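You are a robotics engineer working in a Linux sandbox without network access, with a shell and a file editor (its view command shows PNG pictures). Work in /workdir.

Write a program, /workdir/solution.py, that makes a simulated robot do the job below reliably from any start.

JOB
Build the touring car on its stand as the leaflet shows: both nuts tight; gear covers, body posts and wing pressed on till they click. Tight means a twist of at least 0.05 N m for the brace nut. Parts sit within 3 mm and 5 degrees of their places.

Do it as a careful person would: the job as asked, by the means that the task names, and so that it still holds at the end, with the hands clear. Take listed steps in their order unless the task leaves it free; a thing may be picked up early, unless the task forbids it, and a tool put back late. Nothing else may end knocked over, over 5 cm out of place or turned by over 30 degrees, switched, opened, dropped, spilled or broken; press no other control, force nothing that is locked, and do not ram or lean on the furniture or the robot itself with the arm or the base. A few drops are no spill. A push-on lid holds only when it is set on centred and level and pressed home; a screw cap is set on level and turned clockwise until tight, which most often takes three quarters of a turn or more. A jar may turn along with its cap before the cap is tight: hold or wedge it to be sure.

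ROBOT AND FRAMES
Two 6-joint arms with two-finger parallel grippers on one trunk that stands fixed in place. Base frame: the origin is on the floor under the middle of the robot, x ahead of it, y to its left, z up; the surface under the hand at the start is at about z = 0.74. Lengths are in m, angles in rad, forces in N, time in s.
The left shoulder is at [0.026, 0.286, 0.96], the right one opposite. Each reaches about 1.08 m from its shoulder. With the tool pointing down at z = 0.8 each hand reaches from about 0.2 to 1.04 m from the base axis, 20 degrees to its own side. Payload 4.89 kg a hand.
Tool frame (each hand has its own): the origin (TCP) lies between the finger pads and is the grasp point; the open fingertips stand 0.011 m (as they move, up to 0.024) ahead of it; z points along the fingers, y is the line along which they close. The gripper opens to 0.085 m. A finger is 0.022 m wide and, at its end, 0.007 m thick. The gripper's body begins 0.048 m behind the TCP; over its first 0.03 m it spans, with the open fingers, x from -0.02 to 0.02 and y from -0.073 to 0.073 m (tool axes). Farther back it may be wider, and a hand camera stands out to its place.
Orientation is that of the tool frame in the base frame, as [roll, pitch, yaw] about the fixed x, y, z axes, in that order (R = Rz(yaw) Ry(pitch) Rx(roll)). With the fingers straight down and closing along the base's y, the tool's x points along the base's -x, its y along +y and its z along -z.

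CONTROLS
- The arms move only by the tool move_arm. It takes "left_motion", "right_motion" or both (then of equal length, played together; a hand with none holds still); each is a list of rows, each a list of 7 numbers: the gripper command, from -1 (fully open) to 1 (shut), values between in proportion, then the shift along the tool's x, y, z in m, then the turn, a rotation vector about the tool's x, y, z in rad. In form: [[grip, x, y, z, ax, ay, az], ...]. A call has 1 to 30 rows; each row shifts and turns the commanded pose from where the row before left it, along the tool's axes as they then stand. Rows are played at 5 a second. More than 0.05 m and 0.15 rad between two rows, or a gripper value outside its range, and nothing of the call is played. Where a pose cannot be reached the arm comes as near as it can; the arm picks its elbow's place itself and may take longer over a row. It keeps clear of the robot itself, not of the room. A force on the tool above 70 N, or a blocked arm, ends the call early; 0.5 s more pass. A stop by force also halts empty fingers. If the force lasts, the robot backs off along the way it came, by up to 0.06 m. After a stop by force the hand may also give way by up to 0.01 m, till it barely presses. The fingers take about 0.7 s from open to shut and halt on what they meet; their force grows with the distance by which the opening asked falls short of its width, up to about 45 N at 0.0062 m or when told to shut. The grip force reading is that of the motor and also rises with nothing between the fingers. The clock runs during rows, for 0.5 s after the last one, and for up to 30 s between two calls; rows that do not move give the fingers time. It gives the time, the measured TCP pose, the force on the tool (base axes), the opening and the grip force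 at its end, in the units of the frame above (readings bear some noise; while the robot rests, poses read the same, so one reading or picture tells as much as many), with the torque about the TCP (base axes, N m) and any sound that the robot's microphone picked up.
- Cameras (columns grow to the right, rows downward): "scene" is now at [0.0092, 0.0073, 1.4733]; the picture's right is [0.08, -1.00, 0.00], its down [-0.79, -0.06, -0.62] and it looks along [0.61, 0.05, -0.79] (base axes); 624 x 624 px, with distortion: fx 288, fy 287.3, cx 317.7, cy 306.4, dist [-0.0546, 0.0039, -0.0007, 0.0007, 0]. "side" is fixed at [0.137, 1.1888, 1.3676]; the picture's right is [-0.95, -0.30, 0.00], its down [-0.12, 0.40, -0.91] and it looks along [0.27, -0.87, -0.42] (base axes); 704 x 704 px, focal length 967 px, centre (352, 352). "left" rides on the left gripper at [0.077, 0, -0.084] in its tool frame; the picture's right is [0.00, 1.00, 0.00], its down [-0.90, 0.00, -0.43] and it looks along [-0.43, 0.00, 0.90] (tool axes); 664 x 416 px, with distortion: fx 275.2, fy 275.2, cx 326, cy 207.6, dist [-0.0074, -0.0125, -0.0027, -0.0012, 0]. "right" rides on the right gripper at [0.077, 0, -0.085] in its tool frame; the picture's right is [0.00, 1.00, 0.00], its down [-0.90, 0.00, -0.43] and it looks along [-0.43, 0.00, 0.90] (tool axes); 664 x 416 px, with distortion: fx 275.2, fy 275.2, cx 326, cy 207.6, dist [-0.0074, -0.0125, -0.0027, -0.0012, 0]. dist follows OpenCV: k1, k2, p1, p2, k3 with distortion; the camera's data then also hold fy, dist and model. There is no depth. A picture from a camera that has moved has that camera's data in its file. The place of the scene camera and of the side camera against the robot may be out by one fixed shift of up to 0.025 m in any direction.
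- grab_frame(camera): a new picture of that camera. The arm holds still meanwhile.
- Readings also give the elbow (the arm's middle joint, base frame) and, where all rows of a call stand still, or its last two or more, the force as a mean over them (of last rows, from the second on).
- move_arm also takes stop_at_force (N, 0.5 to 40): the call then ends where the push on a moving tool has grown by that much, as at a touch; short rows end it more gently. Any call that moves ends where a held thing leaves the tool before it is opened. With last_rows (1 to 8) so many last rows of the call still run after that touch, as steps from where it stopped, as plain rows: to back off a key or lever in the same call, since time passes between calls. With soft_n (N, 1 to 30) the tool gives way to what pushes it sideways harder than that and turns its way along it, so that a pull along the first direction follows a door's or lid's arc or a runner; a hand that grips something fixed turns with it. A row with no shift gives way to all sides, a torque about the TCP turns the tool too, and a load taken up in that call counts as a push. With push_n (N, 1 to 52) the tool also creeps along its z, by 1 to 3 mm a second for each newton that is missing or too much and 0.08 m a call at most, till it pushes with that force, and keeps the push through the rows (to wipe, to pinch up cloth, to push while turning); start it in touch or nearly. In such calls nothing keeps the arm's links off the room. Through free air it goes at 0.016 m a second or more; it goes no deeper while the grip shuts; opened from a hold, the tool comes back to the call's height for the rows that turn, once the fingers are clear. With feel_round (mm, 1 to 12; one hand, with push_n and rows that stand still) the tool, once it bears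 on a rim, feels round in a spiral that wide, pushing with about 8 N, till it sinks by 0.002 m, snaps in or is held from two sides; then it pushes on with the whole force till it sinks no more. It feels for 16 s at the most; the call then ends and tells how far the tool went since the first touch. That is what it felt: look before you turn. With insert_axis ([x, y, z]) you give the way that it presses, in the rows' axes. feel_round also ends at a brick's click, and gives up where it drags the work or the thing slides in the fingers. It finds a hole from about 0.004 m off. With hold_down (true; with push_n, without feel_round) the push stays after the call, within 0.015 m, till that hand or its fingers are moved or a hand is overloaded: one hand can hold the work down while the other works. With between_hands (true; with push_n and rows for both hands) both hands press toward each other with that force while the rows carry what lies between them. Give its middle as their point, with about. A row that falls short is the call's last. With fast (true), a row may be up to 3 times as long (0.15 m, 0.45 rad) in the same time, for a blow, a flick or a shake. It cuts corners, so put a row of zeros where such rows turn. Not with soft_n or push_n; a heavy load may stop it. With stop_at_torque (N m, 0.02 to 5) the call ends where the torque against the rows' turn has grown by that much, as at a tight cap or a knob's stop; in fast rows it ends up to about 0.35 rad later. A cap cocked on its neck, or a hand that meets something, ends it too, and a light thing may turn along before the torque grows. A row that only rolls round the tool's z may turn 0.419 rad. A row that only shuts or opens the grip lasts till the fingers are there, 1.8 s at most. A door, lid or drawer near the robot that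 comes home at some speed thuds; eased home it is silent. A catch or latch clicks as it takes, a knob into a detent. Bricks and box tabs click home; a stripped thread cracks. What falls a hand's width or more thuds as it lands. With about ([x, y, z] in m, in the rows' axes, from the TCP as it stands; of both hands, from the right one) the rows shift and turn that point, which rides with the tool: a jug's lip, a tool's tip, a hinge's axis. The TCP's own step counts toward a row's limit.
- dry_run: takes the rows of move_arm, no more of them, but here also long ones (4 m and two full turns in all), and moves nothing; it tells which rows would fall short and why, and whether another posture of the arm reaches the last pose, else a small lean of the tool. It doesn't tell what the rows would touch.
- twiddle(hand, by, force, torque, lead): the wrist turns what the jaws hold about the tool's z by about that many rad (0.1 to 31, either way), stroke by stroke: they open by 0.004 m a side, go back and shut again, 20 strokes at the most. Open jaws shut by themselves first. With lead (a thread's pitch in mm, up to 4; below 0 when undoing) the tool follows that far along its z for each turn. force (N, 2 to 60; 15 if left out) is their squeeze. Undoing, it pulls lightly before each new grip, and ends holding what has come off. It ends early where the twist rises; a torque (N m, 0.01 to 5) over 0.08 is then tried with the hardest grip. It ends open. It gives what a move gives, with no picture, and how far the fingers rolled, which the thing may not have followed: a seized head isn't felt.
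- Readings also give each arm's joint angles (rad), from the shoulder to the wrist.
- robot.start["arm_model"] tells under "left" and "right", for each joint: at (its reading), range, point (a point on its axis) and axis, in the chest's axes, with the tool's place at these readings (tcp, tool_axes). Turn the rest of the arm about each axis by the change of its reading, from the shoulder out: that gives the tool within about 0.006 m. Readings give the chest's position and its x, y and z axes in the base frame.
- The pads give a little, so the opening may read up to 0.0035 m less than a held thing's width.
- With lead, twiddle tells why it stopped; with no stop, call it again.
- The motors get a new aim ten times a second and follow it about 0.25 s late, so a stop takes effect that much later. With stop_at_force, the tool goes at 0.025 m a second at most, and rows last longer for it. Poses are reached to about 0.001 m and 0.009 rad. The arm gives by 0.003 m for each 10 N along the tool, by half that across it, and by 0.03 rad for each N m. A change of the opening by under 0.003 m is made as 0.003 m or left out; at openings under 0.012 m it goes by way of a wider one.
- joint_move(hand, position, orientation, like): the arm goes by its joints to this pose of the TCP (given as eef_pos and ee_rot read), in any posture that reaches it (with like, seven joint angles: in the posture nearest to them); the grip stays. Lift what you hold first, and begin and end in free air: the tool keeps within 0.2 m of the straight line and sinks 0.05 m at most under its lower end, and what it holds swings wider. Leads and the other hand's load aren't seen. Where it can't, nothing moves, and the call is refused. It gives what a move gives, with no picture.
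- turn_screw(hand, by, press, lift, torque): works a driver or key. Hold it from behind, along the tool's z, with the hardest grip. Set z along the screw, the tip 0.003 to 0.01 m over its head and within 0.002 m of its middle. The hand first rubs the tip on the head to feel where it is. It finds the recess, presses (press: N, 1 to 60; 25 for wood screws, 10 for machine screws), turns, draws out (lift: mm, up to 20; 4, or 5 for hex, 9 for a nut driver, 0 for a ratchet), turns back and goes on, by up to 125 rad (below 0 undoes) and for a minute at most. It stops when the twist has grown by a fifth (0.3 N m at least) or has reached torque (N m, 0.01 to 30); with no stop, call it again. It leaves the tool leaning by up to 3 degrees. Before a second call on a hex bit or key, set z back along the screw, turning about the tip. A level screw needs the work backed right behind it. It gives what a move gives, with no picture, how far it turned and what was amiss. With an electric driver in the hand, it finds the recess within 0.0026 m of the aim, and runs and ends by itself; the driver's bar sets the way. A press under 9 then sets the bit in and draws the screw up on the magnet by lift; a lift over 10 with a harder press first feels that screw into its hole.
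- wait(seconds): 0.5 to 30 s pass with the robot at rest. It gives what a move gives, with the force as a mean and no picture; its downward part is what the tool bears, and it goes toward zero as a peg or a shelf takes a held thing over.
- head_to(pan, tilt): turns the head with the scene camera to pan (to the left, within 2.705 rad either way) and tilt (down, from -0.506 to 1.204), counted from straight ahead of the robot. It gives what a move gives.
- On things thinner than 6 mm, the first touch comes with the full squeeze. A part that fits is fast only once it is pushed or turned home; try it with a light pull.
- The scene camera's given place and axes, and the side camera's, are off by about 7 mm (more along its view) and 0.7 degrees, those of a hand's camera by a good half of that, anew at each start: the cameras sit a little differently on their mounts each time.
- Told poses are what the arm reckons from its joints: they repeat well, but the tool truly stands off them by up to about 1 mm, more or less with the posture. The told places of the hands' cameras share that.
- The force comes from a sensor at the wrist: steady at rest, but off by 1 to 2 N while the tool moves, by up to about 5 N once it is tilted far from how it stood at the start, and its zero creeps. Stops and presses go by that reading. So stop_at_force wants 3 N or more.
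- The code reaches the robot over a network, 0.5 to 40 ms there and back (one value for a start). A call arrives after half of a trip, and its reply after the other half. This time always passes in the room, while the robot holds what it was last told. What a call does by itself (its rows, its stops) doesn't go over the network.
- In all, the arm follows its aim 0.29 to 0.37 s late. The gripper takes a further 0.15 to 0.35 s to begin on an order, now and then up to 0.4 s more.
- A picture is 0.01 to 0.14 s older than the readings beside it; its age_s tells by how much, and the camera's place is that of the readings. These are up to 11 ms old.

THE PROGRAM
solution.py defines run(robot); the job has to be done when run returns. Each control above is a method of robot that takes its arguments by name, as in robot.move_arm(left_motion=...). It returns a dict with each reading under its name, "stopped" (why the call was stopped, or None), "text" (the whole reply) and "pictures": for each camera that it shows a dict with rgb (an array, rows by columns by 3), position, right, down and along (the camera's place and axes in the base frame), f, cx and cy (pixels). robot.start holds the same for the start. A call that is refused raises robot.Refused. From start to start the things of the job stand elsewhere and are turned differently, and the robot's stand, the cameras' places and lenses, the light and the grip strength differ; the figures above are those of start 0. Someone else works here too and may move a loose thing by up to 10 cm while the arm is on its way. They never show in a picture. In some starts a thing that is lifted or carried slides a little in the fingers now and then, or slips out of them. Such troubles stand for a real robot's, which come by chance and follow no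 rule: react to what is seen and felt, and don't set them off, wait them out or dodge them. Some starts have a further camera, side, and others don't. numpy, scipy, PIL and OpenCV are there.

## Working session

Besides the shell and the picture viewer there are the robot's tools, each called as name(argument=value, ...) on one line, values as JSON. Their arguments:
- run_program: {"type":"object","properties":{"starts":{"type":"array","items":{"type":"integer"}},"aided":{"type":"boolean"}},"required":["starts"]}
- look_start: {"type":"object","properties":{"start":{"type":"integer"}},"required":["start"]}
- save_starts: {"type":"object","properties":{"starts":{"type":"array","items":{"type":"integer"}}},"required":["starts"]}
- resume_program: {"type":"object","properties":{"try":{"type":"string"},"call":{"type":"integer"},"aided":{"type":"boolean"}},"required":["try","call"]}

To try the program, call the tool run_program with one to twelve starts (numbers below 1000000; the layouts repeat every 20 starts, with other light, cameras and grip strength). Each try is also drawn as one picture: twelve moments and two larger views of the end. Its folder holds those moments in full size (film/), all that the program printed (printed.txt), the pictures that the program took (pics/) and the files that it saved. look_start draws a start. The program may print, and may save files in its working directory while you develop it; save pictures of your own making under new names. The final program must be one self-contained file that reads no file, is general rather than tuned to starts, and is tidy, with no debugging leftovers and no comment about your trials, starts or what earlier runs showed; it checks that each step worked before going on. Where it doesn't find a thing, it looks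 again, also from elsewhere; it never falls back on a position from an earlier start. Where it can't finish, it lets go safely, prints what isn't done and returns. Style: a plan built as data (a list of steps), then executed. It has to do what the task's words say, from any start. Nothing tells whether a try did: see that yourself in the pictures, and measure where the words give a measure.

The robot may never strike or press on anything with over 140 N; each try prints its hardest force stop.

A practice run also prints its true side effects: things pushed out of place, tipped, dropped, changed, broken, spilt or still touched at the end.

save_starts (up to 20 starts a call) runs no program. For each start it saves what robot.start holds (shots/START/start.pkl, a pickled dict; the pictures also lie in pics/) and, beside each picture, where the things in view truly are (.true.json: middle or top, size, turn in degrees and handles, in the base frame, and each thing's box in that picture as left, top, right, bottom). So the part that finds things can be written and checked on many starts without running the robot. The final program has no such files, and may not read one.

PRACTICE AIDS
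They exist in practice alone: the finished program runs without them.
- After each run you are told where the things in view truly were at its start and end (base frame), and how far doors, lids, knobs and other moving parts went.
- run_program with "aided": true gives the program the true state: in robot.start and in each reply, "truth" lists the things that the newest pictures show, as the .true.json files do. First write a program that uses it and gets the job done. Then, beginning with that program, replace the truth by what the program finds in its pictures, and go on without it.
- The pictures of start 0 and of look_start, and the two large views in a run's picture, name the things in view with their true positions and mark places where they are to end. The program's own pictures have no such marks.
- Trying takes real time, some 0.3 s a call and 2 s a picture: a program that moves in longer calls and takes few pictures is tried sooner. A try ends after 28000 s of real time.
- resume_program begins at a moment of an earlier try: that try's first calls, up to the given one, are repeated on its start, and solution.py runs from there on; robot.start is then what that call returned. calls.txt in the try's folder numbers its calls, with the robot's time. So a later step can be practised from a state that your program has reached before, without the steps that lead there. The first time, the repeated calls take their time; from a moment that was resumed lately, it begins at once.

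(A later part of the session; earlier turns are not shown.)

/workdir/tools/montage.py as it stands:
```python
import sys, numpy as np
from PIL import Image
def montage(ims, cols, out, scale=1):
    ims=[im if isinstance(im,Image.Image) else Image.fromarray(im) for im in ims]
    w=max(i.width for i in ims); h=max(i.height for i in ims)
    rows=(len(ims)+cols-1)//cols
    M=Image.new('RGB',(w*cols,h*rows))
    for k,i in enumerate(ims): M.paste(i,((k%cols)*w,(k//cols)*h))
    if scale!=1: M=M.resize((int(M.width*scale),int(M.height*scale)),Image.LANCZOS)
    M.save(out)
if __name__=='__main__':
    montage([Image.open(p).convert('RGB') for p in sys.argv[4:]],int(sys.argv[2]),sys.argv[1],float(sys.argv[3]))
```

```bash
cd /workdir; cat src/b_shapes.py src/c_kinds.py src/d_hand.py
```

```text
# ---------------------------------------------------------------------------
# The kit. The car's frame lies on the mat under the chassis: x to the rear, z up.
# ---------------------------------------------------------------------------

PLATE = 22.0


def rounded(a, b, corner):
    return [(sx * (a - dx), sy * (b - dy)) for sx in (-1, 1) for sy in (-1, 1) for dx, dy in ((0, corner), (corner, 0))]


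def block(a, b, top, colour, chamfer=1.5):
    """A box with a chamfer round its foot."""
    levels = ((chamfer, 0), (0, chamfer), (0, top))
    return Solid(np.array([(sx * (a - c), sy * (b - c), z) for sx in (-1, 1) for sy in (-1, 1) for c, z in levels]), colour)


def tray(x, y, length, width):
    section = ((0, 0), (0, 4.5), (1.5, 6), (2.4, 6), (2.4, 0))
    wall = lambda centre, half, side: [(centre + side * (half + out), PLATE + up) for out, up in section]
    a, b = length / 2, width / 2
    return ([prism(wall(y, b, side), 0, (x - a - 2.4, x + a + 2.4), 'black') for side in (-1, 1)]
            + [prism(wall(x, a, side), 1, (y - b, y + b), 'black') for side in (-1, 1)])


def chassis_shape():
    plate = [prism(outline, 2, (19, PLATE), 'white') for outline in (
        [(sx * x, sy * y) for sx in (-1, 1) for sy in (-1, 1) for x, y in ((71, 54), (88, 22))],
        [(x, s * 22) for s in (-1, 1) for x in (-130, -88)],
        [(x, s * y) for s in (-1, 1) for x, y in ((-130, 22), (-142, 30), (-160, 30))],
        [(x, s * y) for s in (-1, 1) for x, y in ((88, 22), (140, 22), (160, 10))])]
    gearbox = mirrored([box((77, 93.5), (12.6, 17), (PLATE, 51.2), 'black'),
                        box((93.5, 106.5), (12.6, 17), (PLATE, 35.5), 'black'),
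                        box((106.5, 123), (12.6, 17), (PLATE, 51.2), 'black'),
                        box((77, 80.5), (4.5, 12.6), (PLATE, 51.2), 'black')], 1)
    gearbox += [box((77, 80.5), (-4.5, 4.5), (PLATE, 37), 'black'),
                box((119.5, 123), (-12.6, 12.6), (PLATE, 51.2), 'black'),
                rod(2, (131, 0), [(PLATE, 8.6), (61.5, 8.6)], 'red'),
                rod(2, (131, 0), [(61.5, 5.5), (74.5, 5.5)], 'white')]
    studs = [solid for x in (-32, 60) for solid in (rod(2, (x, -35), [(PLATE, 8.8), (40.5, 8.8)], 'red'),
                                                    rod(2, (x, -35), [(40.5, 4), (53, 4)], 'white'))]
    cradle = [box((x - 2.8, x + 2.8), ys, (PLATE, top), 'red') for x in (16, 44)
              for ys, top in (((9.1, 12.6), 44), ((12.6, 41.6), 27.5), ((41.6, 45.1), 44))]
    cradle += [box(xs, (20.1, 34.1), (PLATE, 33), 'red') for xs in ((4.5, 7.5), (52.5, 55.5))]
    ends = mirrored([rod(2, (-151.5, 16), [(PLATE, 5.6), (40, 5.6)], 'black')], 1)
    ends += [box((146.5, 157.5), (-9, 9), (PLATE, 51), 'black'), box((149.7, 154.3), (-5.7, 5.7), (51, 62), 'black')]
    trays = tray(14, -35, 73.2, 31.2) + tray(-56, -35, 21.2, 27.2) + tray(-55.3, 33, 16.4, 33.2) + tray(-16.5, 33, 31.2, 27.2)
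    return Shape(plate + mirrored(gearbox, 0) + studs + cradle + ends + trays, spacing=2)


def fixture_shape():
    """What stands fixed on the mat: the stand with its pegs, and the rests and chocks for loose parts."""
    def lump(x, y, length, width, top):
        return box((x - length / 2, x + length / 2), (y - width / 2, y + width / 2), (0, top), 'grey')

    stand = [lump(40, 57.5, 12, 4, 21), lump(90, 29, 5, 5, 21)]
    chocks = [lump(x, 70, 5, 18, 3) for x in (225.5, 259)]
    paired = mirrored(stand + chocks, 1) + [lump(90, -130, 6, 28, 8), lump(322, -20, 4, 4, 4)]
    brace_rests = [lump(x, -197, 6, 20, 8) for x in (-197.5, -133)]
    cradle = [lump(x, y, 5, width, top) for x in (114, 142) for y, width, top in ((-213.5, 3.5, 19), (-197.5, 28.5, 3), (-181.5, 3.5, 19))]
    shaft_rests = [lump(x, -198, 6, 13, 20) for x in (208, 339)]
    return Shape(mirrored(paired, 0) + brace_rests + cradle + shaft_rests + [lump(0, 0, 114, 60, 19)], spacing=2)


def holes(places, faces, diameter):
    return [((*place, z), normal, diameter) for place in places for z, normal in zip(faces, (-Z, Z))]


SHAPES = dict(
    chassis=chassis_shape(),
    fixtures=fixture_shape(),
    battery=Shape([block(36, 15, 19, 'purple')]),
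    brace=Shape([prism(rounded(54, 7, 1.5), 2, (0, 4), 'yellow'), box((-18, 18), (-4, 4), (4, 12), 'yellow')],
                holes([(-46, 0), (46, 0)], (0, 4), 5)),
    nut=Shape([rod(2, (0, 0), [(0, 10), (3, 10)], 'brass'), rod(2, (0, 0), [(3, 16), (13, 16)], 'brass')],
              holes([(0, 0)], (0, 13), 4.2), spacing=1),
    control=Shape([box((-15, 15), (-13, 13), (0, 8), 'black'), box((-15, 15), (-13, 13), (8, 11.5), 'green')]
                  + [box((-15, 15), (y - 0.9, y + 0.9), (11.5, 20), 'green') for y in np.linspace(-11.3, 11.3, 7)]),
    servo=Shape([box((-7.5, 7.5), (-16, 16), (0, 27), 'blue'), rod(2, (0, -10), [(27, 11), (30, 11)], 'black'),
                 prism([(4, -14), (4, -6), (-15, -8), (-15, -12)], 2, (30, 32.5), 'white')]),
    receiver=Shape([block(10, 13, 16, 'white')]),
    motor=Shape([rod(0, (0, 0), [(-22, 28), (-15, 28)], 'black'), rod(0, (0, 0), [(-15, 28), (22, 28)], 'white'),
                 rod(0, (0, 0), [(22, 3), (26, 3)], 'white'), rod(0, (0, 0), [(26, 17.5), (32, 17.5)], 'brass')]),
    axle=Shape([rod(1, (0, 0), [(-3, 25.5), (3, 25.5)], 'cream')]
               + mirrored([rod(1, (0, 0), [(3, 22), (9.5, 22), (11, 19.5)], 'cream'),
                           rod(1, (0, 0), [(11, 12), (17, 12)], 'white'), rod(1, (0, 0), [(17, 6), (58, 6)], 'white'),
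                           rod(1, (0, 0), [(58, 54), (61, 60), (79, 60), (82, 54)], 'black')], 1),
               [((0, s * y, 0), (0, s * out, 0), 46) for s in (-1, 1) for y, out in ((58, -1), (82, 1))]),
    shaft=Shape([rod(0, (0, 0), [(-76, 6), (56, 6)], 'red'), rod(0, (0, 0), [(56, 36.5), (62, 36.5)], 'white'),
                 rod(0, (0, 0), [(62, 6), (76, 6)], 'red')]
                + mirrored([rod(0, (0, 0), [(76, 8), (81, 8)], 'white'),
                            rod(0, (0, 0), [(81, 10.5), (82, 10.5), (86, 6)], 'grey')], 0)),
    cover=Shape([box((-26, 26), (-20, 20), (10, 12.5), 'orange')]
                + mirrored([box((-26, 26), (17.5, 20), (0, 10), 'orange')], 1)
                + mirrored([box((23.5, 26), (-17.5, 17.5), (0, 10), 'orange')], 0)),
    deck=Shape([prism(rounded(140, 11, 3), 2, (0, 3), 'black'), box((-20, 20), (-5, 5), (3, 13), 'green')],
               holes([(-131, 0), (131, 0)], (0, 3), 6.5), spacing=2),
    post=Shape([rod(2, (0, 0), [(0, 13), (19, 13), (20, 11)], 'white'), rod(2, (0, 0), [(20, 6.4), (32, 5.2)], 'white')],
               [((0, 0, 0), -Z, 7)], spacing=1),
    wing=Shape([box((-6, 7), (-9.3, 9.3), (0, 21), 'teal'),
                prism([(-9, 21), (-9, 27.5), (21, 33), (21, 29)], 1, (-48, 48), 'teal')]
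               + mirrored([prism([(-10, 19), (-10, 29.3), (22.5, 36.5), (22.5, 19)], 1, (48, 50), 'teal')], 1)),
    bumper=Shape([prism([(-16.2, 0)] + [(x, s * y) for s in (-1, 1) for x, y in
                                        ((-12.6, 27), (-3, 44), (0, 46), (8.5, 46), (11, 43.5))], 2, (0, 16), 'grey')],
                 holes([(0, -16), (0, 16)], (0, 16), 7)),
)


def tip_reach(opening):
    """How far the fingertips stand ahead of the TCP."""
    return math.sqrt(57.5 ** 2 - (opening / 2 - 5.5) ** 2) - 33


@functools.cache
def gripper_shape(opening):
    """Fingers and palm in the tool's frame."""
    tip, pad = tip_reach(opening), opening / 2
    finger = [box((-11, 11), (pad, pad + 7.5), (tip - 37.5, tip), 'black'),
              prism([(pad + 7.5, tip - 6), (pad + 13, tip - 6), (pad + 32, tip - 43), (pad + 7.5, tip - 43)],
                    0, (-8, 8), 'black'),
              prism([(pad, tip - 37.5), (pad + 32, tip - 41), (pad + 32, tip - 55), (42, -75), (0, -75), (0, -48)],
                    0, (-20, 20), 'black')]
    return Shape(mirrored(finger, 1), spacing=3)


WRIST_SHAPE = Shape([rod(2, (0, 0), [(-150, 90), (-104, 80), (-70, 76)], 'black'),
                     rod(2, (0, 0), [(-300, 100), (-150, 90)], 'black'),
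                     box((-57, 100), (-15, 15), (-121, -84), 'black')], spacing=8)
@dataclass(eq=False)
class Kind:
    """A sort of part. key is the colour it is noticed by; spin is the axis it is round about, if any;
    twin says that a half turn about its z leaves it the same."""
    name: str
    key: str
    spin: np.ndarray = None
    twin: bool = False

    def __post_init__(self):
        self.shape = SHAPES[self.name]
        hulls = [ConvexHull(s.corners) for s in self.shape.solids]
        keyed = np.array([h.area * (s.colour == self.key) for h, s in zip(hulls, self.shape.solids)])
        self.key_point = np.average(self.shape.centres, axis=0, weights=keyed)
        self.key_area = keyed.sum() / 4
        self.mass_point = np.average(self.shape.centres, axis=0, weights=[h.volume for h in hulls])
        self.ups = self.resting_ways()

    def resting_ways(self):
        """The directions that can point up while the part lies still, upright first."""
        around = np.array([np.cos(np.arange(24) * 15 * DEG), np.sin(np.arange(24) * 15 * DEG), np.zeros(24)])
        ups = [Z]
        for plane in faces_and_edges(self.shape.corners)[0]:
            foot = self.shape.corners[self.shape.corners @ plane[:3] + plane[3] > -0.3]
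            wide = ((foot - self.mass_point) @ swing(Z, plane[:3]) @ around).max(axis=0).min() > 0.4
            if wide and all(self.apart(-plane[:3], up) > 12 * DEG for up in ups):
                ups.append(-plane[:3])
        return ups

    def apart(self, a, b):
        """The angle between two directions of the part, as far as its symmetry tells them apart."""
        if self.spin is not None:
            return abs(angle_between(a, self.spin) - angle_between(b, self.spin))
        return min(angle_between(a, b * flip) for flip in ([1, 1, 1], [-1, -1, 1])[:1 + self.twin])

    def resting(self, up, yaw, place):
        """The pose in which the part lies with its key point over the place."""
        rot = turn(Z, yaw) @ swing(up, Z)
        x, y, _ = rot @ self.key_point
        return pose_of(place - np.array([x, y, (self.shape.corners @ up).min()]), rot)


KINDS = {kind.name: kind for kind in (
    Kind('axle', 'cream', spin=Y, twin=True), Kind('deck', 'green', twin=True), Kind('shaft', 'red', spin=X),
    Kind('battery', 'purple', twin=True), Kind('wing', 'teal'), Kind('cover', 'orange', twin=True),
    Kind('brace', 'yellow', twin=True), Kind('servo', 'blue'), Kind('control', 'green', twin=True),
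    Kind('motor', 'white', spin=X), Kind('bumper', 'grey'), Kind('nut', 'brass', spin=Z),
    Kind('receiver', 'white', twin=True), Kind('post', 'white', spin=Z))}
# ---------------------------------------------------------------------------
# The arms
# ---------------------------------------------------------------------------

DOWN = np.diag([-1.0, 1.0, -1.0])
OPEN = 85.0


class Trouble(Exception):
    """A step did not go as planned."""


class Hand:
    """One arm with its gripper and camera. Rows add up on the commanded pose, which is kept in aim."""

    WRIST, ASIDE, LINK, REACH, ROLL = 242, 134, 100, 800, 2.98

    def __init__(self, robot, side):
        self.robot, self.side = robot, side
        self.sign = 1 if side == 'left' else -1
        start = robot.start
        self.base = (np.array(start['chest position']) + start['arm_model'][side]['point'][0]) * 1000
        self.read(start)
        self.aim = self.pose
        self.asked = OPEN
        self.told_mount = inverse(self.pose) @ told_pose(start['pictures'][side])
        self.mount, self.calibrated = self.told_mount, False
        self.mat_colour = np.array([146, 151, 141], np.float32)

    def read(self, reply):
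        value = lambda name: np.array(reply[f'{self.side}_{name}'])
        self.pose = pose_of(value('eef_pos') * 1000, Rotation.from_euler('xyz', value('ee_rot')).as_matrix())
        self.opening = float(value('opening')) * 1000
        self.force = value('mean force' if f'{self.side}_mean force' in reply else 'ft_force')
        self.text = reply.get('text', '')

    def wrist(self, position, along):
        """The tool's axes with the last joint at zero."""
        x, y, _ = position - self.WRIST * along - self.base
        bearing = math.atan2(y, x) + self.sign * math.asin(min(1, self.ASIDE / math.hypot(x, y)))
        back = unit(np.cross([-math.sin(bearing), math.cos(bearing), 0], along))
        return np.c_[back, np.cross(along, back), along]

    def roll(self, pose):
        return heading(self.wrist(pose[:3, 3], pose[:3, 2]).T @ pose[:3, :3])

    def reaches(self, pose, floor):
        """Whether the arm gets to the pose with its wrist well above the floor."""
        position, along = pose[:3, 3], pose[:3, 2]
        frame = self.wrist(position, along)
        joint = position - self.WRIST * along + self.LINK * frame[:, 0]
        stretch = np.sum(np.square(joint - self.base)) - self.ASIDE ** 2
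        return (200 ** 2 < stretch < self.REACH ** 2 and joint[2] > floor + 122
                and abs(heading(frame.T @ pose[:3, :3])) < self.ROLL)

    def line(self, start, goal, step=40):
        """Poses along a straight line; the last joint turns the way that stays within its range."""
        way, tilt = goal[:3, 3] - start[:3, 3], rotvec(swing(start[:3, 2], goal[:3, 2]))
        roll, length = self.roll(start), np.linalg.norm(way)
        spin = self.roll(goal) - roll
        count = max(1, math.ceil(max(length / step, (abs(spin) + np.linalg.norm(tilt)) / 0.13 + length / 60)))
        poses = []
        for t in np.arange(1, count + 1) / count:
            position = start[:3, 3] + t * way
            poses.append(pose_of(position, self.wrist(position, turn(tilt, t) @ start[:3, 2]) @ turn(Z, roll + t * spin)))
        return poses

    def rows(self, poses):
        rows = []
        for pose in poses:
            step = offset(self.aim, pose)
            rows.append([1 - 2 * self.asked / OPEN, *(step[:3] / 1000).tolist(), *step[3:].tolist()])
            self.aim = pose
        return rows

    def play(self, poses, **options):
        """Runs through the poses; tells whether the arm was stopped on the way."""
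        for first in range(0, len(poses), 30):
            reply = self.robot.move_arm(**{f'{self.side}_motion': self.rows(poses[first:first + 30])}, **options)
            self.read(reply)
            if reply['stopped']:
                self.aim = self.pose
                return True
            error = offset(self.aim, self.pose)
            if np.linalg.norm(error[:3]) < 1.2:
                self.aim = nudged(self.aim, 0.2 * error)
        return False

    def go(self, *goals):
        """Moves through free air and comes to rest at each goal."""
        poses, start = [], self.aim
        for goal in goals:
            poses += self.line(start, goal) + [goal]
            start = goal
        if self.play(poses) or np.linalg.norm(self.pose[:3, 3] - start[:3, 3]) > 5:
            self.aim = self.pose
            raise Trouble(f'the {self.side} arm did not get where it was sent')

    def view_pose(self, target, bearing, slant, distance):
        """The tool pose that has the target in the clear part of the picture, seen from the given distance
        along a ray that is slanted from straight down toward the bearing."""
        ray = turn(Z, bearing) @ turn(Y, -slant) @ np.c_[Y, X, -Z]
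        return pose_of(target - distance * ray[:, 2], ray @ turn(X, -15 * DEG)) @ inverse(self.mount)

    def leaned(self, pose, pivot):
        """The pose, then the same leaned ever farther about the pivot, the way that lengthens the reach."""
        axis = unit(np.cross(pivot - self.base, Z))
        return [pose_of(pivot, turn(axis, lean * DEG)) @ shifted(pose, -pivot) for lean in range(0, 45, 6)]
```

```bash
cd /workdir; cat src/c_view.py src/e_find.py
```

```text
# ---------------------------------------------------------------------------
# Pictures, and fitting a shape to the edges in them
# ---------------------------------------------------------------------------

def told_pose(picture):
    u, _, vt = np.linalg.svd(np.array([picture['right'], picture['down'], picture['along']]).T)
    return pose_of(np.array(picture['position']) * 1000, u @ vt)


# Each colour's tint against the mat's (log red/green, log blue/green), the least and the most that a pixel may
# have of it, how far it may stray to the side, and the range of its log brightness.
COLOURS = dict(
    purple=((0.33, 0.62), 0.3, 2.0, 0.12, (-1.6, 0.7)),
    yellow=((0.2, -1.2), 0.45, 2.0, 0.11, (-1.0, 0.9)),
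    brass=((0.21, -0.68), 0.45, 1.7, 0.1, (-1.4, 0.7)),
    orange=((0.68, -0.95), 0.45, 2.0, 0.2, (-1.4, 0.9)),
    cream=((0.08, -0.12), 0.55, 1.9, 0.045, (-0.7, 0.7)),
    red=((1.35, 0.24), 0.27, 2.0, 0.22, (-1.8, 0.8)),
    green=((-1.0, -0.68), 0.38, 3.5, 0.25, (-1.8, 0.7)),
    teal=((-1.0, 0.02), 0.4, 2.0, 0.16, (-1.5, 0.7)),
    blue=((-0.4, 0.62), 0.35, 2.0, 0.22, (-1.6, 0.7)),
    white=((0.03, 0.065), 0.45, 2.5, 0.04, (-0.7, 2.0)),
    grey=((0.02, 0.08), 0.35, 2.4, 0.055, (-1.5, -0.02)),
    black=((0.025, 0.1), 0.1, 3.0, 0.12, (-9.0, -0.45)),
)


def ramp(values, middle, width):
    return (0.5 + (values - middle) / width).clip(0, 1)


class View:
    """A picture of a hand's camera; clear marks the pixels that the fingers leave free."""

    def __init__(self, picture, hand):
        self.hand, self.rgb = hand, np.asarray(picture['rgb'], np.uint8)
        self.focal = np.array([picture['f'], picture.get('fy', picture['f'])])
        self.centre = np.array([picture['cx'], picture['cy']])
        self.dist = np.array(picture.get('dist', np.zeros(5)), float)
        self.tool = told_pose(picture) @ inverse(hand.told_mount)
        self.size = np.array(self.rgb.shape[1::-1])
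        fingers = np.zeros(self.rgb.shape[:2], np.uint8)
        for solid in gripper_shape(round(np.clip(hand.opening, 0, OPEN))).solids:
            fill(fingers, self.project(moved(inverse(hand.mount), solid.corners)), 1)
        margin = 5 if hand.calibrated else 41
        self.clear = cv2.dilate(fingers, np.ones((margin, margin), np.uint8)) == 0
        self.tints, self.maps = None, {}

    @property
    def pose(self):
        return self.tool @ self.hand.mount

    def project(self, points):
        """Pixels of points given in the camera's frame; far outside the picture for those it can't see."""
        flat = (points[:, :2] / np.maximum(points[:, 2:], 1e-3)).clip(-9, 9)
        k1, k2, p1, p2, _ = self.dist
        r2 = np.minimum(np.square(flat).sum(axis=1, keepdims=True), 2.8)
        skew = np.array([p2, p1])
        return (flat * (1 + r2 * (k1 + k2 * r2) + 2 * flat @ skew[:, None]) + r2 * skew) * self.focal + self.centre

    def pixels(self, points):
        return self.project(moved(inverse(self.pose), points))

    def shows(self, pixels, margin=3):
        inside = ((pixels >= margin) & (pixels < self.size - 1 - margin)).all(axis=1)
        column, row = np.rint(pixels[inside]).astype(int).T
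        inside[inside] = self.clear[row, column]
        return inside

    def colour(self, name):
        """How much each pixel looks like that colour (0 to 255)."""
        if self.tints is None:
            logs = np.log(cv2.GaussianBlur(self.rgb.astype(np.float32), (0, 0), 0.7) / self.hand.mat_colour + 0.05)
            tints = np.stack([logs[..., 0] - logs[..., 1], logs[..., 2] - logs[..., 1], logs.max(axis=2)])
            mat = tints[:, (np.hypot(tints[0], tints[1]) < 0.025) & (tints[2] > -0.6)]
            if mat.shape[1] > 8000:
                tints -= (np.median(mat, axis=1) - [0, 0, 0.05])[:, None, None]
            self.tints = tints.astype(np.float16)
        if name not in self.maps:
            (a, b), least, most, stray, (darkest, brightest) = COLOURS[name]
            red, blue, light = self.tints.astype(np.float32)
            share, aside = (red * a + blue * b) / (a * a + b * b), np.abs(red * b - blue * a) / math.hypot(a, b)
            likeness = (ramp(share, least, 0.3) * ramp(-share, -most, 0.6) * ramp(-aside, -stray, 0.8 * stray)
                        * ramp(light, darkest, 0.3) * ramp(-light, -brightest, 0.3))
            self.maps[name] = (255 * likeness).astype(np.uint8)
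        return self.maps[name]

    def ground_point(self, pixel, height):
        """Where the ray through the pixel meets the level plane at that height."""
        matrix = np.array([[self.focal[0], 0, self.centre[0]], [0, self.focal[1], self.centre[1]], [0, 0, 1]])
        flat = cv2.undistortPoints(np.array([[pixel]], float), matrix, self.dist)[0, 0]
        ray, eye = self.pose[:3, :3] @ [*flat, 1], self.pose[:3, 3]
        return eye + ray * (height - eye[2]) / min(ray[2], -1e-3)


def fill(canvas, pixels, value):
    cv2.fillConvexPoly(canvas, cv2.convexHull((pixels * 16).astype(np.int32)), value, cv2.LINE_8, 4)


def find_edges(image, pixels, normals, reach):
    """For each pixel the signed way along its normal to the likeliest edge, and that edge's strength."""
    step = 0.5 if reach < 5 else 1.0
    ways = np.arange(-reach - 1 - step, reach + 1 + step + 0.01, step)
    spots = pixels[:, None] + ways[None, :, None] * normals[:, None]
    along = normals[:, None, ::-1] * [1, -1]
    profile = sum(cv2.remap(image, (spots + s * along).astype(np.float32), None, cv2.INTER_CUBIC,
                            borderMode=cv2.BORDER_REPLICATE).astype(np.float32) for s in (-1, 0, 1)) / 3
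    slope = np.linalg.norm(profile[:, 2:] - profile[:, :-2], axis=2) / (2 * step)
    left, middle, right = slope[:, :-2], slope[:, 1:-1], slope[:, 2:]
    ways = ways[2:-2]
    merit = np.where((middle >= left) & (middle > right), middle * np.exp(-(ways / reach) ** 2), 0)
    rows, best = np.arange(len(pixels)), merit.argmax(axis=1)
    left, middle, right = left[rows, best], middle[rows, best], right[rows, best]
    fine = (0.5 * (right - left) / np.maximum(2 * middle - left - right, 1e-6)).clip(-0.5, 0.5)
    return ways[best] + fine * step, np.where(merit[rows, best] > 0, middle, 0)


def edges_in_view(shape, pose, view, others):
    """The shape's edge samples that the view shows, given other shapes at their poses."""
    eye = view.pose[:3, 3]
    index = shape.edges_seen(moved(inverse(pose), eye))
    index = index[view.shows(view.pixels(moved(pose, shape.points[index])))]
    for other, at in others:
        to_other = inverse(at)
        index = index[~other.hides(moved(to_other, eye), moved(to_other @ pose, shape.points[index]))]
    return index


def edge_rows(shape, pose, view, index, reach):
    """Linear equations for a step of the pose that brings these edge samples onto the picture's edges."""
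    local = inverse(view.pose) @ pose
    points = moved(local, shape.points[index])
    pixels = view.project(points)
    rates = np.stack([view.project(points + 0.01 * axis) - pixels for axis in local[:3, :3].T], axis=2) * 100
    normals = unit(np.einsum('ijk,ik->ij', rates, shape.tangents[index]))[:, ::-1] * [1, -1]
    pull = np.einsum('ij,ijk->ik', normals, rates)
    return np.c_[pull, np.cross(shape.points[index], pull)], *find_edges(view.rgb, pixels, normals, reach)


def fit(shape, pose, views, spread, others=(), axes=np.eye(3), reaches=(4, 3, 2, 1.5, 1.5)):
    """The pose that matches the pictures' edges, and how well each edge sample agrees (0 to 1).
    spread says how far the shape's middle may shift along the axes and turn about them."""
    to_axes = axes.T @ pose[:3, :3]
    stiffness = np.block([[to_axes, to_axes @ np.cross(np.eye(3), shape.middle).T], [np.zeros((3, 3)), to_axes]])
    stiffness /= np.array(spread)[:, None]
    start, prior = pose, stiffness.T @ stiffness
    for turn_number, reach in enumerate(reaches):
        if turn_number % 2 == 0:
            seen = [(view, edges_in_view(shape, pose, view, others)) for view in views]
        found = [edge_rows(shape, pose, view, index, reach) for view, index in seen if len(index)]
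        if not found:
            return start, np.zeros(1)
        rows, ways, strength = map(np.concatenate, zip(*found))
        step = np.zeros(6)
        for scale in (0.8, 0.5, 0.35, 0.3):
            miss = (ways - rows @ step) / max(scale * reach, 0.7)
            weight = strength ** 2 / (strength ** 2 + 64) / (1 + miss ** 2) ** 2
            step = np.linalg.solve(rows.T @ (rows * weight[:, None]) + prior,
                                   rows.T @ (weight * ways) + prior @ offset(pose, start))
        pose = nudged(pose, step)
    return pose, weight
# ---------------------------------------------------------------------------
# Finding parts by their colours
# ---------------------------------------------------------------------------

RING = np.ones((7, 7), np.uint8)


def covered(view, things, height):
    """The pixels taken by the fingers and by those solids of the things that stand higher than the height."""
    canvas = np.zeros(view.clear.shape, np.uint8)
    for shape, pose in things:
        corners = moved(pose, shape.corners)
        local = moved(inverse(view.pose), corners)
        pixels = view.project(local)
        for span in shape.spans:
            if corners[span, 2].max() > height and local[span, 2].min() > 5:
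                fill(canvas, pixels[span], 1)
    return (cv2.dilate(canvas, np.ones((5, 5), np.uint8)) > 0) | ~view.clear


class Likeness:
    """Scores poses of a shape near a place by painting it into views: the overlap of its colours with those
    seen (0 to 1). Channel 0 of the maps holds any of its colours, the other three one each."""

    def __init__(self, shape, views, things, place, grain=1.1):
        self.shape = shape
        colours = sorted({s.colour for s in shape.solids})
        self.paints = [(255, *(255 * (c == s.colour) for c in colours)) for s in shape.solids]
        self.views = []
        for view in views:
            maps = np.dstack([view.colour(c) for c in (colours * 4)[:4]])[..., [3, 0, 1, 2]].copy()
            maps[..., 0] = maps.max(axis=2)
            maps[covered(view, things, place[2])] = (0, 90, 90, 90)
            detail = view.focal[0] / np.linalg.norm(view.pose[:3, 3] - place)
            scale = min(1, 1 / (detail * grain))
            maps = cv2.resize(maps, None, fx=scale, fy=scale, interpolation=cv2.INTER_AREA)
            self.views.append((view, inverse(view.pose), maps, scale, (detail * scale) ** -2))

    def __call__(self, pose, count=None):
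        matched, total = 0, 1e-9
        for view, to_camera, maps, scale, weight in self.views[:count]:
            local = to_camera @ pose
            pixels = (view.project(moved(local, self.shape.corners)) + 0.5) * scale - 0.5
            left, top, width, height = cv2.boundingRect(pixels.astype(np.float32)) + np.array([-3, -3, 6, 6])
            if max(width, height) > 1000:
                return 0
            pixels = ((pixels - (left, top)) * 16).astype(np.int32)
            canvas = np.zeros((height, width, 4), np.uint8)
            for k in np.argsort(-np.square(moved(local, self.shape.centres)).sum(axis=1)):
                cv2.fillConvexPoly(canvas, cv2.convexHull(pixels[self.shape.spans[k]]), self.paints[k], cv2.LINE_8, 4)
            area = cv2.sumElems(canvas)[0]
            seen = maps[max(0, top):max(0, top + height), max(0, left):max(0, left + width)]
            canvas = canvas[max(0, -top):, max(0, -left):][:seen.shape[0], :seen.shape[1]]
            sums, inside, spilt = [0], 0, 0
            if seen.size:
                sums, inside = cv2.sumElems(seen & canvas), cv2.sumElems(canvas)[0]
                spilt = cv2.sumElems(seen[..., 0] & cv2.dilate(canvas[..., 0], RING))[0] - sums[0]
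            matched += weight * (sum(sums[1:]) + 0.35 * (area - inside))
            total += weight * (area + spilt)
        return matched / total

    def climb(self, pose, steps, freedoms):
        """The best pose nearby, as (score, pose). Freedoms 0 to 2 are shifts and 3 to 5 turns, in level axes."""
        long = pose[:3, np.argmax((self.shape.high - self.shape.low) * np.hypot(pose[0, :3], pose[1, :3]))]
        frame = pose_of(moved(pose, self.shape.middle), turn(Z, math.atan2(long[1], long[0])))
        riding = inverse(frame) @ pose
        squares = np.square(np.ptp(moved(riding, self.shape.corners), axis=0))
        moves = np.diag(1 / np.r_[1, 1, 1, np.sqrt(squares.sum() - squares) / 3 + 4])
        best = self(pose)
        for step in steps:
            for _ in range(5):
                before = best
                for freedom in freedoms:
                    for _ in range(2):
                        trial = nudged(frame, step * moves[freedom])
                        if (score := self(trial @ riding)) > best:
                            frame, best = trial, score
                            break
                        moves[freedom] *= -1
                if best < before + 0.004:
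                    break
        return best, frame @ riding


def blobs(kind, view, things, height):
    """Places at that height where the view shows a patch of the part's key colour, of about its size."""
    mask = (view.colour(kind.key) > 110) & ~covered(view, things, height - 5)
    mask = cv2.morphologyEx(mask.astype(np.uint8), cv2.MORPH_OPEN, np.ones((3, 3), np.uint8))
    _, _, stats, centres = cv2.connectedComponentsWithStats(mask)
    found = []
    for count, centre in zip(stats[1:, cv2.CC_STAT_AREA], centres[1:]):
        if count > 12:
            place = view.ground_point(centre, height)
            ray = moved(inverse(view.pose), place)
            share = count * ray[2] ** 3 / np.linalg.norm(ray) / view.focal.prod() / kind.key_area
            if 0.15 < share < 3.5:
                found.append((abs(math.log(share)), place, view, centre))
    return found


def best_views(views, place, things, count):
    """Up to so many views that show the place well, from different sides."""
    rays = {}
    for view in views:
        eye = view.pose[:3, 3]
        around = place + 9 * np.vstack([np.eye(3), -np.eye(3)[:2]])
        seen = view.shows(view.pixels(around))
        for shape, pose in things:
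            seen &= ~shape.hides(moved(inverse(pose), eye), moved(inverse(pose), around), slack=12)
        if seen.sum() > 1:
            rays[view] = (place - eye, seen.mean())
    chosen = []

    def worth(view):
        ray, seen = rays[view]
        novel = min([angle_between(ray, rays[other][0]) for other in chosen] + [0.5])
        return seen ** 2 * (0.2 + novel) / np.linalg.norm(ray) ** 2

    while len(chosen) < min(count, len(rays)):
        chosen.append(max((view for view in rays if view not in chosen), key=worth))
    return chosen


def recognise(kind, views, things, guesses):
    """The guess that matches best once it is refined, as (score, pose). The part is taken to lie flat
    unless a tilt matches clearly better."""
    likeness = Likeness(kind.shape, views, things, moved(guesses[0], kind.shape.middle))
    ranked = sorted(((likeness(pose, 2), pose) for pose in guesses), key=lambda pair: -pair[0])
    starts = []
    for score, pose in ranked:
        if score > max(0.15, 0.65 * ranked[0][0]) and len(starts) < 7 and all(
                misfit(kind, pose, other)[1] > 40 * DEG for other in starts):
            starts.append(pose)
    flat = sorted((likeness.climb(pose, (3, 1.5), (0, 1, 2, 5)) for pose in starts), key=lambda pair: -pair[0])
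    flat = [pose for score, pose in flat[:4] if score > max(0.3, flat[0][0] - 0.12)]
    tilted = [likeness.climb(pose, (3, 1.5), range(6))[1] for pose in flat[:2]]
    results = [(0, guesses[0])]
    for pose, tilt, bonus in [(p, 1e-4, 0.02) for p in flat] + [(p, 0.15, 0) for p in flat[:2] + tilted]:
        pose, agreement = fit(kind.shape, pose, views, (3, 3, 3, tilt, tilt, 0.15), things)
        bonus += 0.025 * (kind.apart(pose[2, :3], Z) < 40 * DEG)
        results.append((0.5 * (likeness(pose) + agreement.mean()) + bonus, pose))
    return max(results, key=lambda pair: pair[0])


def alike(kind, pose, other):
    """The pose, turned within the part's symmetry to come nearest to the other."""
    options = [pose, pose @ pose_of(rot=turn(Z, math.pi))][:1 + kind.twin]
    if kind.spin is not None:
        options = [pose_of(p[:3, 3], swing(other[:3, :3] @ kind.spin, p[:3, :3] @ kind.spin) @ other[:3, :3]) for p in options]
    return max(options, key=lambda p: np.sum(p[:3, :3] * other[:3, :3]))


def misfit(kind, pose, other):
    """How far apart two poses of a part are: the distance of its middles and the angle."""
    pose = alike(kind, pose, other)
    return (np.linalg.norm(moved(pose, kind.shape.middle) - moved(other, kind.shape.middle)),
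            np.linalg.norm(rotvec(inverse(other) @ pose)))


def search(kind, views, things, ground, allowed, count=1):
    """The likeliest poses of a part as (score, pose), best first. ground(place) is the height it would lie at."""
    rise = kind.key_point[2] - kind.shape.low[2]
    seeds = [seed for view in views for seed in blobs(kind, view, things, ground(None) + rise) if allowed(seed[1])]
    tried, results = [], []
    for _, place, view, pixel in sorted(seeds, key=lambda s: s[0] + np.linalg.norm(s[1] - s[2].pose[:3, 3]) / 150):
        if len(tried) > count + 7 or sum(score > 0.53 for score, _ in results) >= count:
            break
        if any(np.linalg.norm((place - p)[:2]) < 12 for p in tried):
            continue
        if any(score > 0.5 and kind.shape.distances(moved(inverse(pose), place[None])).min() < 12 for score, pose in results):
            continue
        tried.append(place)
        level, guesses = ground(place), []
        for up in kind.ups:
            spot = view.ground_point(pixel, level + (kind.key_point - kind.shape.corners).dot(up).max())
            round_top = kind.spin is not None and abs(kind.spin @ up) > 0.99
            yaws = np.arange(0, 1 if round_top else 180 if kind.twin and up[2] > 0.99 else 360, 15) * DEG
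            guesses += [kind.resting(up, yaw, [spot[0], spot[1], level]) for yaw in yaws]
        chosen = best_views(views, place, things, 3)
        if chosen:
            results.append(recognise(kind, chosen, things, guesses))
    distinct = []
    for score, pose in sorted(results, key=lambda pair: -pair[0]):
        if all(misfit(kind, pose, other)[0] > 10 for _, other in distinct):
            distinct.append((score, pose))
    return distinct
```

```bash
cd /workdir; cat src/x_collect.py tools/dev.py tmp/t6.py tmp/cal0.py tmp/t7.py
```

```text
import pickle
def told_pose(picture):
    u, _, vt = np.linalg.svd(np.array([picture['right'], picture['down'], picture['along']]).T)
    return pose_of(np.array(picture['position']) * 1000, u @ vt)
def run(robot):
    log = []; things = {}
    def note(r):
        for t in r.get('truth') or []: things[(t['name'], tuple(np.round(t['centre'], 2)))] = t
    note(robot.start)
    deck = [t for t in things.values() if t['name'] == 'top deck'][0]
    C = np.array([round((deck['centre'][0] * 1000 + 130 - 32) / 50) * 50 + 32, round((deck['centre'][1] * 1000 + 8) / 50) * 50 - 8, 748.0])
    print(C)
    hands = [Hand(robot, s) for s in ('left', 'right')]
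    def snap(h, tag):
        r = robot.grab_frame(camera=h.side); note(r)
        log.append(dict(tag=tag, cam=h.side, pic=r['pictures'][h.side], tool=h.pose, opening=h.opening))
    park = lambda h: h.go(pose_of((420, h.sign * 600, 1080), DOWN))
    try:
        park(hands[1])
        for h in hands:
            s = h.sign
            h.go(pose_of((C[0] - 150, C[1] + s * 150, 1000), DOWN))
            def look(T, b, sl, d, tag):
                P = [p for p in h.leaned(h.view_pose(T, b * DEG, sl * DEG, d), T) if h.reaches(p, 748)]
                if not P: print('far', h.side, b, sl, T - C); return
                h.go(P[0]); snap(h, tag)
            for b, sl, dy in ((0, -10, 40), (0, 40, 40), (-90, 38, 0), (-90, -5, 0), (90, -5, 0), (90, 38, 0)):
                look(C + (0, s * dy, 25), b, sl, 200, 'cal')
            for dx, dy in ((30, 110), (-90, 110), (-210, 110), (-210, 320), (-90, 320), (30, 320)):
                look(C + (dx, s * dy, 0), 0, 10, 265, 'survey')
            h.go(shifted(h.aim, (-100, 0, 60))); park(h)
    finally:
        pickle.dump(dict(log=log, things=list(things.values()), C=C, start=robot.start), open('log.pkl', 'wb'))
import sys,pickle,time
sys.path.insert(0,'/workdir/tools')
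import numpy as np
from PIL import Image, ImageDraw
from montage import montage
from show import bright
np.set_printoptions(precision=2,suppress=True,linewidth=170)
G={}
def loadsrc(*names):
    global G
    G=sys._getframe(1).f_globals
    for n in names: exec(compile(open(f'/workdir/src/{n}.py').read(),n,'exec'),G)
def overlay(view,items,scale=3,box=None,rot=True,col=(0,255,255),text=None):
    g=G
    im=Image.fromarray(bright(np.where(view.clear[...,None],view.rgb,view.rgb//2+np.array([40,0,0],np.uint8)))); im=im.resize((int(im.width*scale),int(im.height*scale)),Image.BICUBIC); d=ImageDraw.Draw(im); allp=[]
    for shape,pose in items:
        local=g['inverse'](view.pose)@pose
        idx=shape.edges_seen(g['inverse'](local)[:3,3]); px=view.project(g['moved'](local,shape.points[idx])); allp.append(px)
        for u,v in (px+0.5)*scale: d.point([u,v],fill=col) if scale<2.5 else d.rectangle([u-0.7,v-0.7,u+0.2,v+0.2],fill=col)
    if isinstance(box,(int,float)):
        p=allp[0]; c=(p.min(0)+p.max(0))/2; box=(c[0]-box,c[1]-box*.8,c[0]+box,c[1]+box*.8)
    if box is not None: im=im.crop([int(b*scale) for b in box])
    im=im.rotate(180) if rot else im
    if text: ImageDraw.Draw(im).text((3,3),text,fill=(255,255,0))
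    return im
NAMES={'battery brace':'brace','body post':'post','brace nut':'nut','drive battery':'battery','drive motor':'motor','drive shaft':'shaft','foam bumper':'bumper','gear cover':'cover','receiver':'receiver','speed control':'control','steering servo':'servo','top deck':'deck','wheel axle':'axle'}
def load(k,mounts=None):
    D=pickle.load(open(f'/workdir/data/s{k}.pkl','rb'))
    class R: start=D['start']
    hands={s:G['Hand'](R,s) for s in('left','right')}
    for s,h in hands.items():
        h.calibrated=False
        if mounts is not None: h.mount=mounts[k][s]; h.calibrated=True
    V=[]
    for r in D['log']:
        v=G['View'](r['pic'],hands[r['cam']]); v.tag=r['tag']; V.append(v)
    car=G['pose_of'](D['C'],G['turn'](G['Z'],-np.pi/2))
    if mounts is not None:
      for h in hands.values():
        g=np.array([(x,y,0) for x in range(-345,345,8) for y in range(-240,90,8)],float); c=[]
        for v in V:
            if v.hand is h: px=v.pixels(G['moved'](car,g)); px=np.rint(px[v.shows(px)]).astype(int); c.append(v.rgb[px[:,1],px[:,0]])
        c=np.vstack(c).astype(float); c=c[c[:,1]>np.percentile(c[:,1],40)]; t=np.median(c/c[:,1:2],axis=0)
        h.mat_colour=(t*np.percentile(c[:,1],30)).astype(np.float32)
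    return D,hands,V
def plane_offsets(shape,obs,reach=1.5,least=60,thr=0.0):
    g=G; n=len(shape.planes); ys=[];ws=[]
    import scipy.sparse as sp
    I=[];J=[];V=[];k=0
    for pose,v,others in obs:
        idx=g['edges_in_view'](shape,pose,v,others)
        if not len(idx): continue
        A,w,s=g['edge_rows'](shape,pose,v,idx,reach)
        ok=shape.owner[idx]>=0; A,w,s,idx=A[ok],w[ok],s[ok],idx[ok]
        M=np.stack([shape.normals_a[idx],shape.normals_b[idx],shape.tangents[idx]],1)
        c=np.einsum('ni,nij->nj',A[:,:3],np.linalg.inv(M))[:,:2]
        for q in range(2): I.append(k+np.arange(len(idx))); J.append(shape.plane_ids[idx,q]); V.append(c[:,q])
        k+=len(idx); ys.append(w); ws.append(s*s/(s*s+100))
    A=sp.csr_matrix((np.concatenate(V),(np.concatenate(I),np.concatenate(J))),shape=(k,n)); y=np.concatenate(ys); w0=np.concatenate(ws)
    fp=list(shape.first_plane)+[n]; B=[];lab=[]
    for si in range(len(shape.solids)):
        N=shape.planes[fp[si]:fp[si+1],:3]
        if len(N)>16:
            ax=[a for a in range(3) if len(np.unique(shape.solids[si].corners[:,a].round(3)))<7][0]
            side=np.abs(N[:,ax])<0.99
            cols=[(f'c{"xyz"[a]}',N[:,a]*side) for a in range(3) if a!=ax]+[('dia',side*0.5),('lo',-1.0*(N[:,ax]<-.99)),('hi',1.0*(N[:,ax]>.99))]
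        else:
            cols=[]
            for q,nn in enumerate(N):
                a=np.abs(nn).argmax(); e=np.zeros(len(N))
                if abs(nn[a])>.999: e[q]=np.sign(nn[a]); cols.append((f'{"xyz"[a]}={-shape.planes[fp[si]+q,3]*np.sign(nn[a]):.1f}',e))
                else: e[q]=1; cols.append((f'n{nn.round(1).tolist()}'.replace(' ',''),e))
            cols.sort(key=lambda c:c[0])
        for l,e in cols:
            b=np.zeros(n); b[fp[si]:fp[si+1]]=e; B.append(b); lab.append((si,l))
    A=A@sp.csr_matrix(np.array(B).T); x=np.zeros(A.shape[1])
    for it in range(6):
        w=w0/(1+((y-A@x)/0.7)**2)**2; H=(A.T@sp.diags(w)@A).toarray(); x=np.linalg.solve(H+20*np.eye(len(x)),A.T@(w*y))
    for si,s in enumerate(shape.solids):
        t=' '.join(f'{l}:{x[q]:+.1f}' for q,(sj,l) in enumerate(lab) if sj==si and H[q,q]>least and abs(x[q])>=thr)
        if t: print(si,s.colour[:3],s.corners.mean(0).round().astype(int).tolist(),t)
import sys; sys.path.insert(0,'/workdir/tools')
from dev import *
loadsrc('a_geom','b_shapes','c_kinds','d_hand','c_view','e_find')
M=pickle.load(open('data/mounts.pkl','rb'))
if len(sys.argv)==1:
    for k in KINDS.values(): print(k.name,[u.round(2).tolist() for u in k.ups],round(k.key_area))
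R={}
for k in eval(sys.argv[1]) if len(sys.argv)>1 else [0]:
    D,hands,V=load(k,M); car=pose_of(D['C'],turn(Z,-90*DEG)); V=[v for v in V if v.tag=='survey']
    things=[(SHAPES['chassis'],M[k]['leftcar']),(SHAPES['fixtures'],car)]
    def ground(p):
        if p is None: return 748
        x,y,_=moved(inverse(car),p); return 748 if abs(x)<352 and -245<y<92 else 740
    def allowed(p):
        x,y,_=moved(inverse(car),p); return abs(x)<470 and -300<y<(125 if abs(x)<170 else 200)
    t0=time.time(); line=f'{k}: '; R[k]=[]
    for kind in KINDS.values():
        n=2 if kind.name in('axle','cover','nut','post') else 1
        t=time.time(); res=search(kind,V,things,ground,allowed,n); line+=f'{kind.name[:4]}'
        if len(res)<n: line+=' MISSING'
        for sc,p in res[:n]:
            things.append((kind.shape,p)); R[k].append((kind.name,p,sc)); c=moved(p,kind.shape.middle)
            tr=[t for t in D['things'] if NAMES[t['name']]==kind.name]; line+=f' {sc:.2f}'.replace('0.','.')
            if tr:
                t_=min(tr,key=lambda t:np.linalg.norm(np.array(t['centre'])*1e3-c)); e=np.linalg.norm(np.array(t_['centre'])*1e3-c)
                tilt=angle_between(p[:3,2],Z)/DEG; bad=e>3.5 and not(kind.name=='post' and e>100)
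                if kind.spin is None or kind.spin[2]: bad|= e<100 and abs(tilt-t_['tilt'])>9
                if kind.spin is None: bad|=abs((heading(p)/DEG-t_['yaw']+(90 if kind.twin else 180))%(180 if kind.twin else 360)-(90 if kind.twin else 180))>5
                if bad: line+=f'!!(e{(c-np.array(t_["centre"])*1e3).round().astype(int)} tilt{tilt:.0f}/{t_["tilt"]} yaw{heading(p)/DEG:.0f}/{t_["yaw"]:.0f})'
        if len(res)>n and res[n][0]>0: line+=f'/{res[n][0]:.2f}'.replace('0.','.')
        line+=' '
    print(line,f'{time.time()-t0:.0f}s',flush=True)
    pickle.dump(R[k],open(f'data/found{k}.pkl','wb'))
import sys; sys.path.insert(0,'/workdir/tools')
from dev import *
t=time.time(); loadsrc('a_geom','b_shapes','d_hand','c_view'); print('load',time.time()-t)
ch=SHAPES['chassis']; print(len(ch.points),len(ch.planes))
M={}
for k in range(20):
    D,hands,V=load(k); M[k]={}
    car=pose_of(D['C'],turn(Z,-90*DEG))
    for s,h in hands.items():
        vs=[v for v in V if v.hand is h and v.tag=='cal']+[v for v in V if v.hand is h and v.tag=='survey'][:1]
        x=np.zeros(12)
        for rnd in range(3):
            loc=[];sc=[]
            c0=nudged(car,x[6:])
            for v in vs:
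                best=None
                for d in ([np.zeros(3)] if rnd else [np.array([a,b,0.]) for a in(-4,0,4) for b in (-4,0,4)]):
                    p,w=fit(ch,shifted(c0,d),[v],(5,5,5,.02,.02,.02),reaches=(8,6,4,3,2) if rnd==0 else (3,2,1.5,1.5))
                    if best is None or w.mean()>best[1]: best=(p,w.mean())
                loc.append(inverse(v.pose)@best[0]); sc.append(best[1])
            def res(x):
                m=nudged(h.told_mount,x[:6]); c=nudged(car,x[6:])
                return np.concatenate([offset(l,inverse(v.tool@m)@c)/[.4,.4,.4,.002,.002,.002] for l,v in zip(loc,vs)]+[x/np.array([5,5,5,.01,.01,.01,9,9,9,.02,.02,.02])])
            r=least_squares(res,x,loss='soft_l1',x_scale=[1,1,1,.005,.005,.005]*2); x=r.x
            h.mount=nudged(h.told_mount,x[:6])
        f=r.fun[:-12].reshape(-1,6)
        print(k,s[0],'m',x[:3],x[3:6]/DEG,'car',x[6:9],x[9:]/DEG,'rms',np.sqrt((f[:,:3]**2).mean())*.4,np.sqrt((f[:,3:]**2).mean())*.002/DEG,'sc',np.array(sc).round(2),flush=True) if 0 else print(k,s[0],x[:3],x[3:6]/DEG,'car',x[6:9],x[9:]/DEG,'rms %.2f %.2f sc %.2f'%(np.sqrt((f[:,:3]**2).mean())*.4,np.sqrt((f[:,3:]**2).mean())*.002/DEG,min(sc)),flush=True)
        M[k][s]=h.mount; M[k][s+'car']=nudged(car,x[6:])
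pickle.dump(M,open('/workdir/data/mounts.pkl','wb'))
import sys; sys.path.insert(0,'/workdir/tools')
from dev import *
loadsrc('a_geom','b_shapes','c_kinds','d_hand','c_view','e_find')
M=pickle.load(open('data/mounts.pkl','rb')); ims=[]
for k,name,j in ((8,'nut',0),(12,'nut',1),(10,'control',0),(6,'brace',0),(16,'cover',1)):
    D,hands,V=load(k,M); V=[v for v in V if v.tag=='survey']; F=pickle.load(open(f'data/found{k}.pkl','rb')); kind=KINDS[name]
    p=[f[1] for f in F if f[0]==name][j]; c=moved(p,kind.shape.middle)
    t=min([t for t in D['things'] if NAMES[t['name']]==name],key=lambda t:np.linalg.norm(np.array(t['centre'])*1e3-c))
    R=turn(Z,t['yaw']*DEG); q=pose_of(np.array(t['centre'])*1e3-R@kind.shape.middle,R)
    vs=best_views(V,c,[],3); lk=Likeness(kind.shape,vs,[],c)
    q,w=fit(kind.shape,q,vs,(3,3,3,1e-4,1e-4,.1) if name!='cover' else (3,3,3,.2,.2,.1)); _,w0=fit(kind.shape,p,vs,(.1,.1,.1,1e-4,1e-4,1e-4))
    print(k,name,'found %.2f %.2f (%d)'%(lk(p),w0.mean(),len(w0)),'true %.2f %.2f (%d)'%(lk(q),w.mean(),len(w)))
    b=kind.shape.radius*1.3+4
    for P in (p,q):
        for v in vs: ims.append(overlay(v,[(kind.shape,P)],105/b,box=float(b)))
montage(ims,6,'tmp/a.png')
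```

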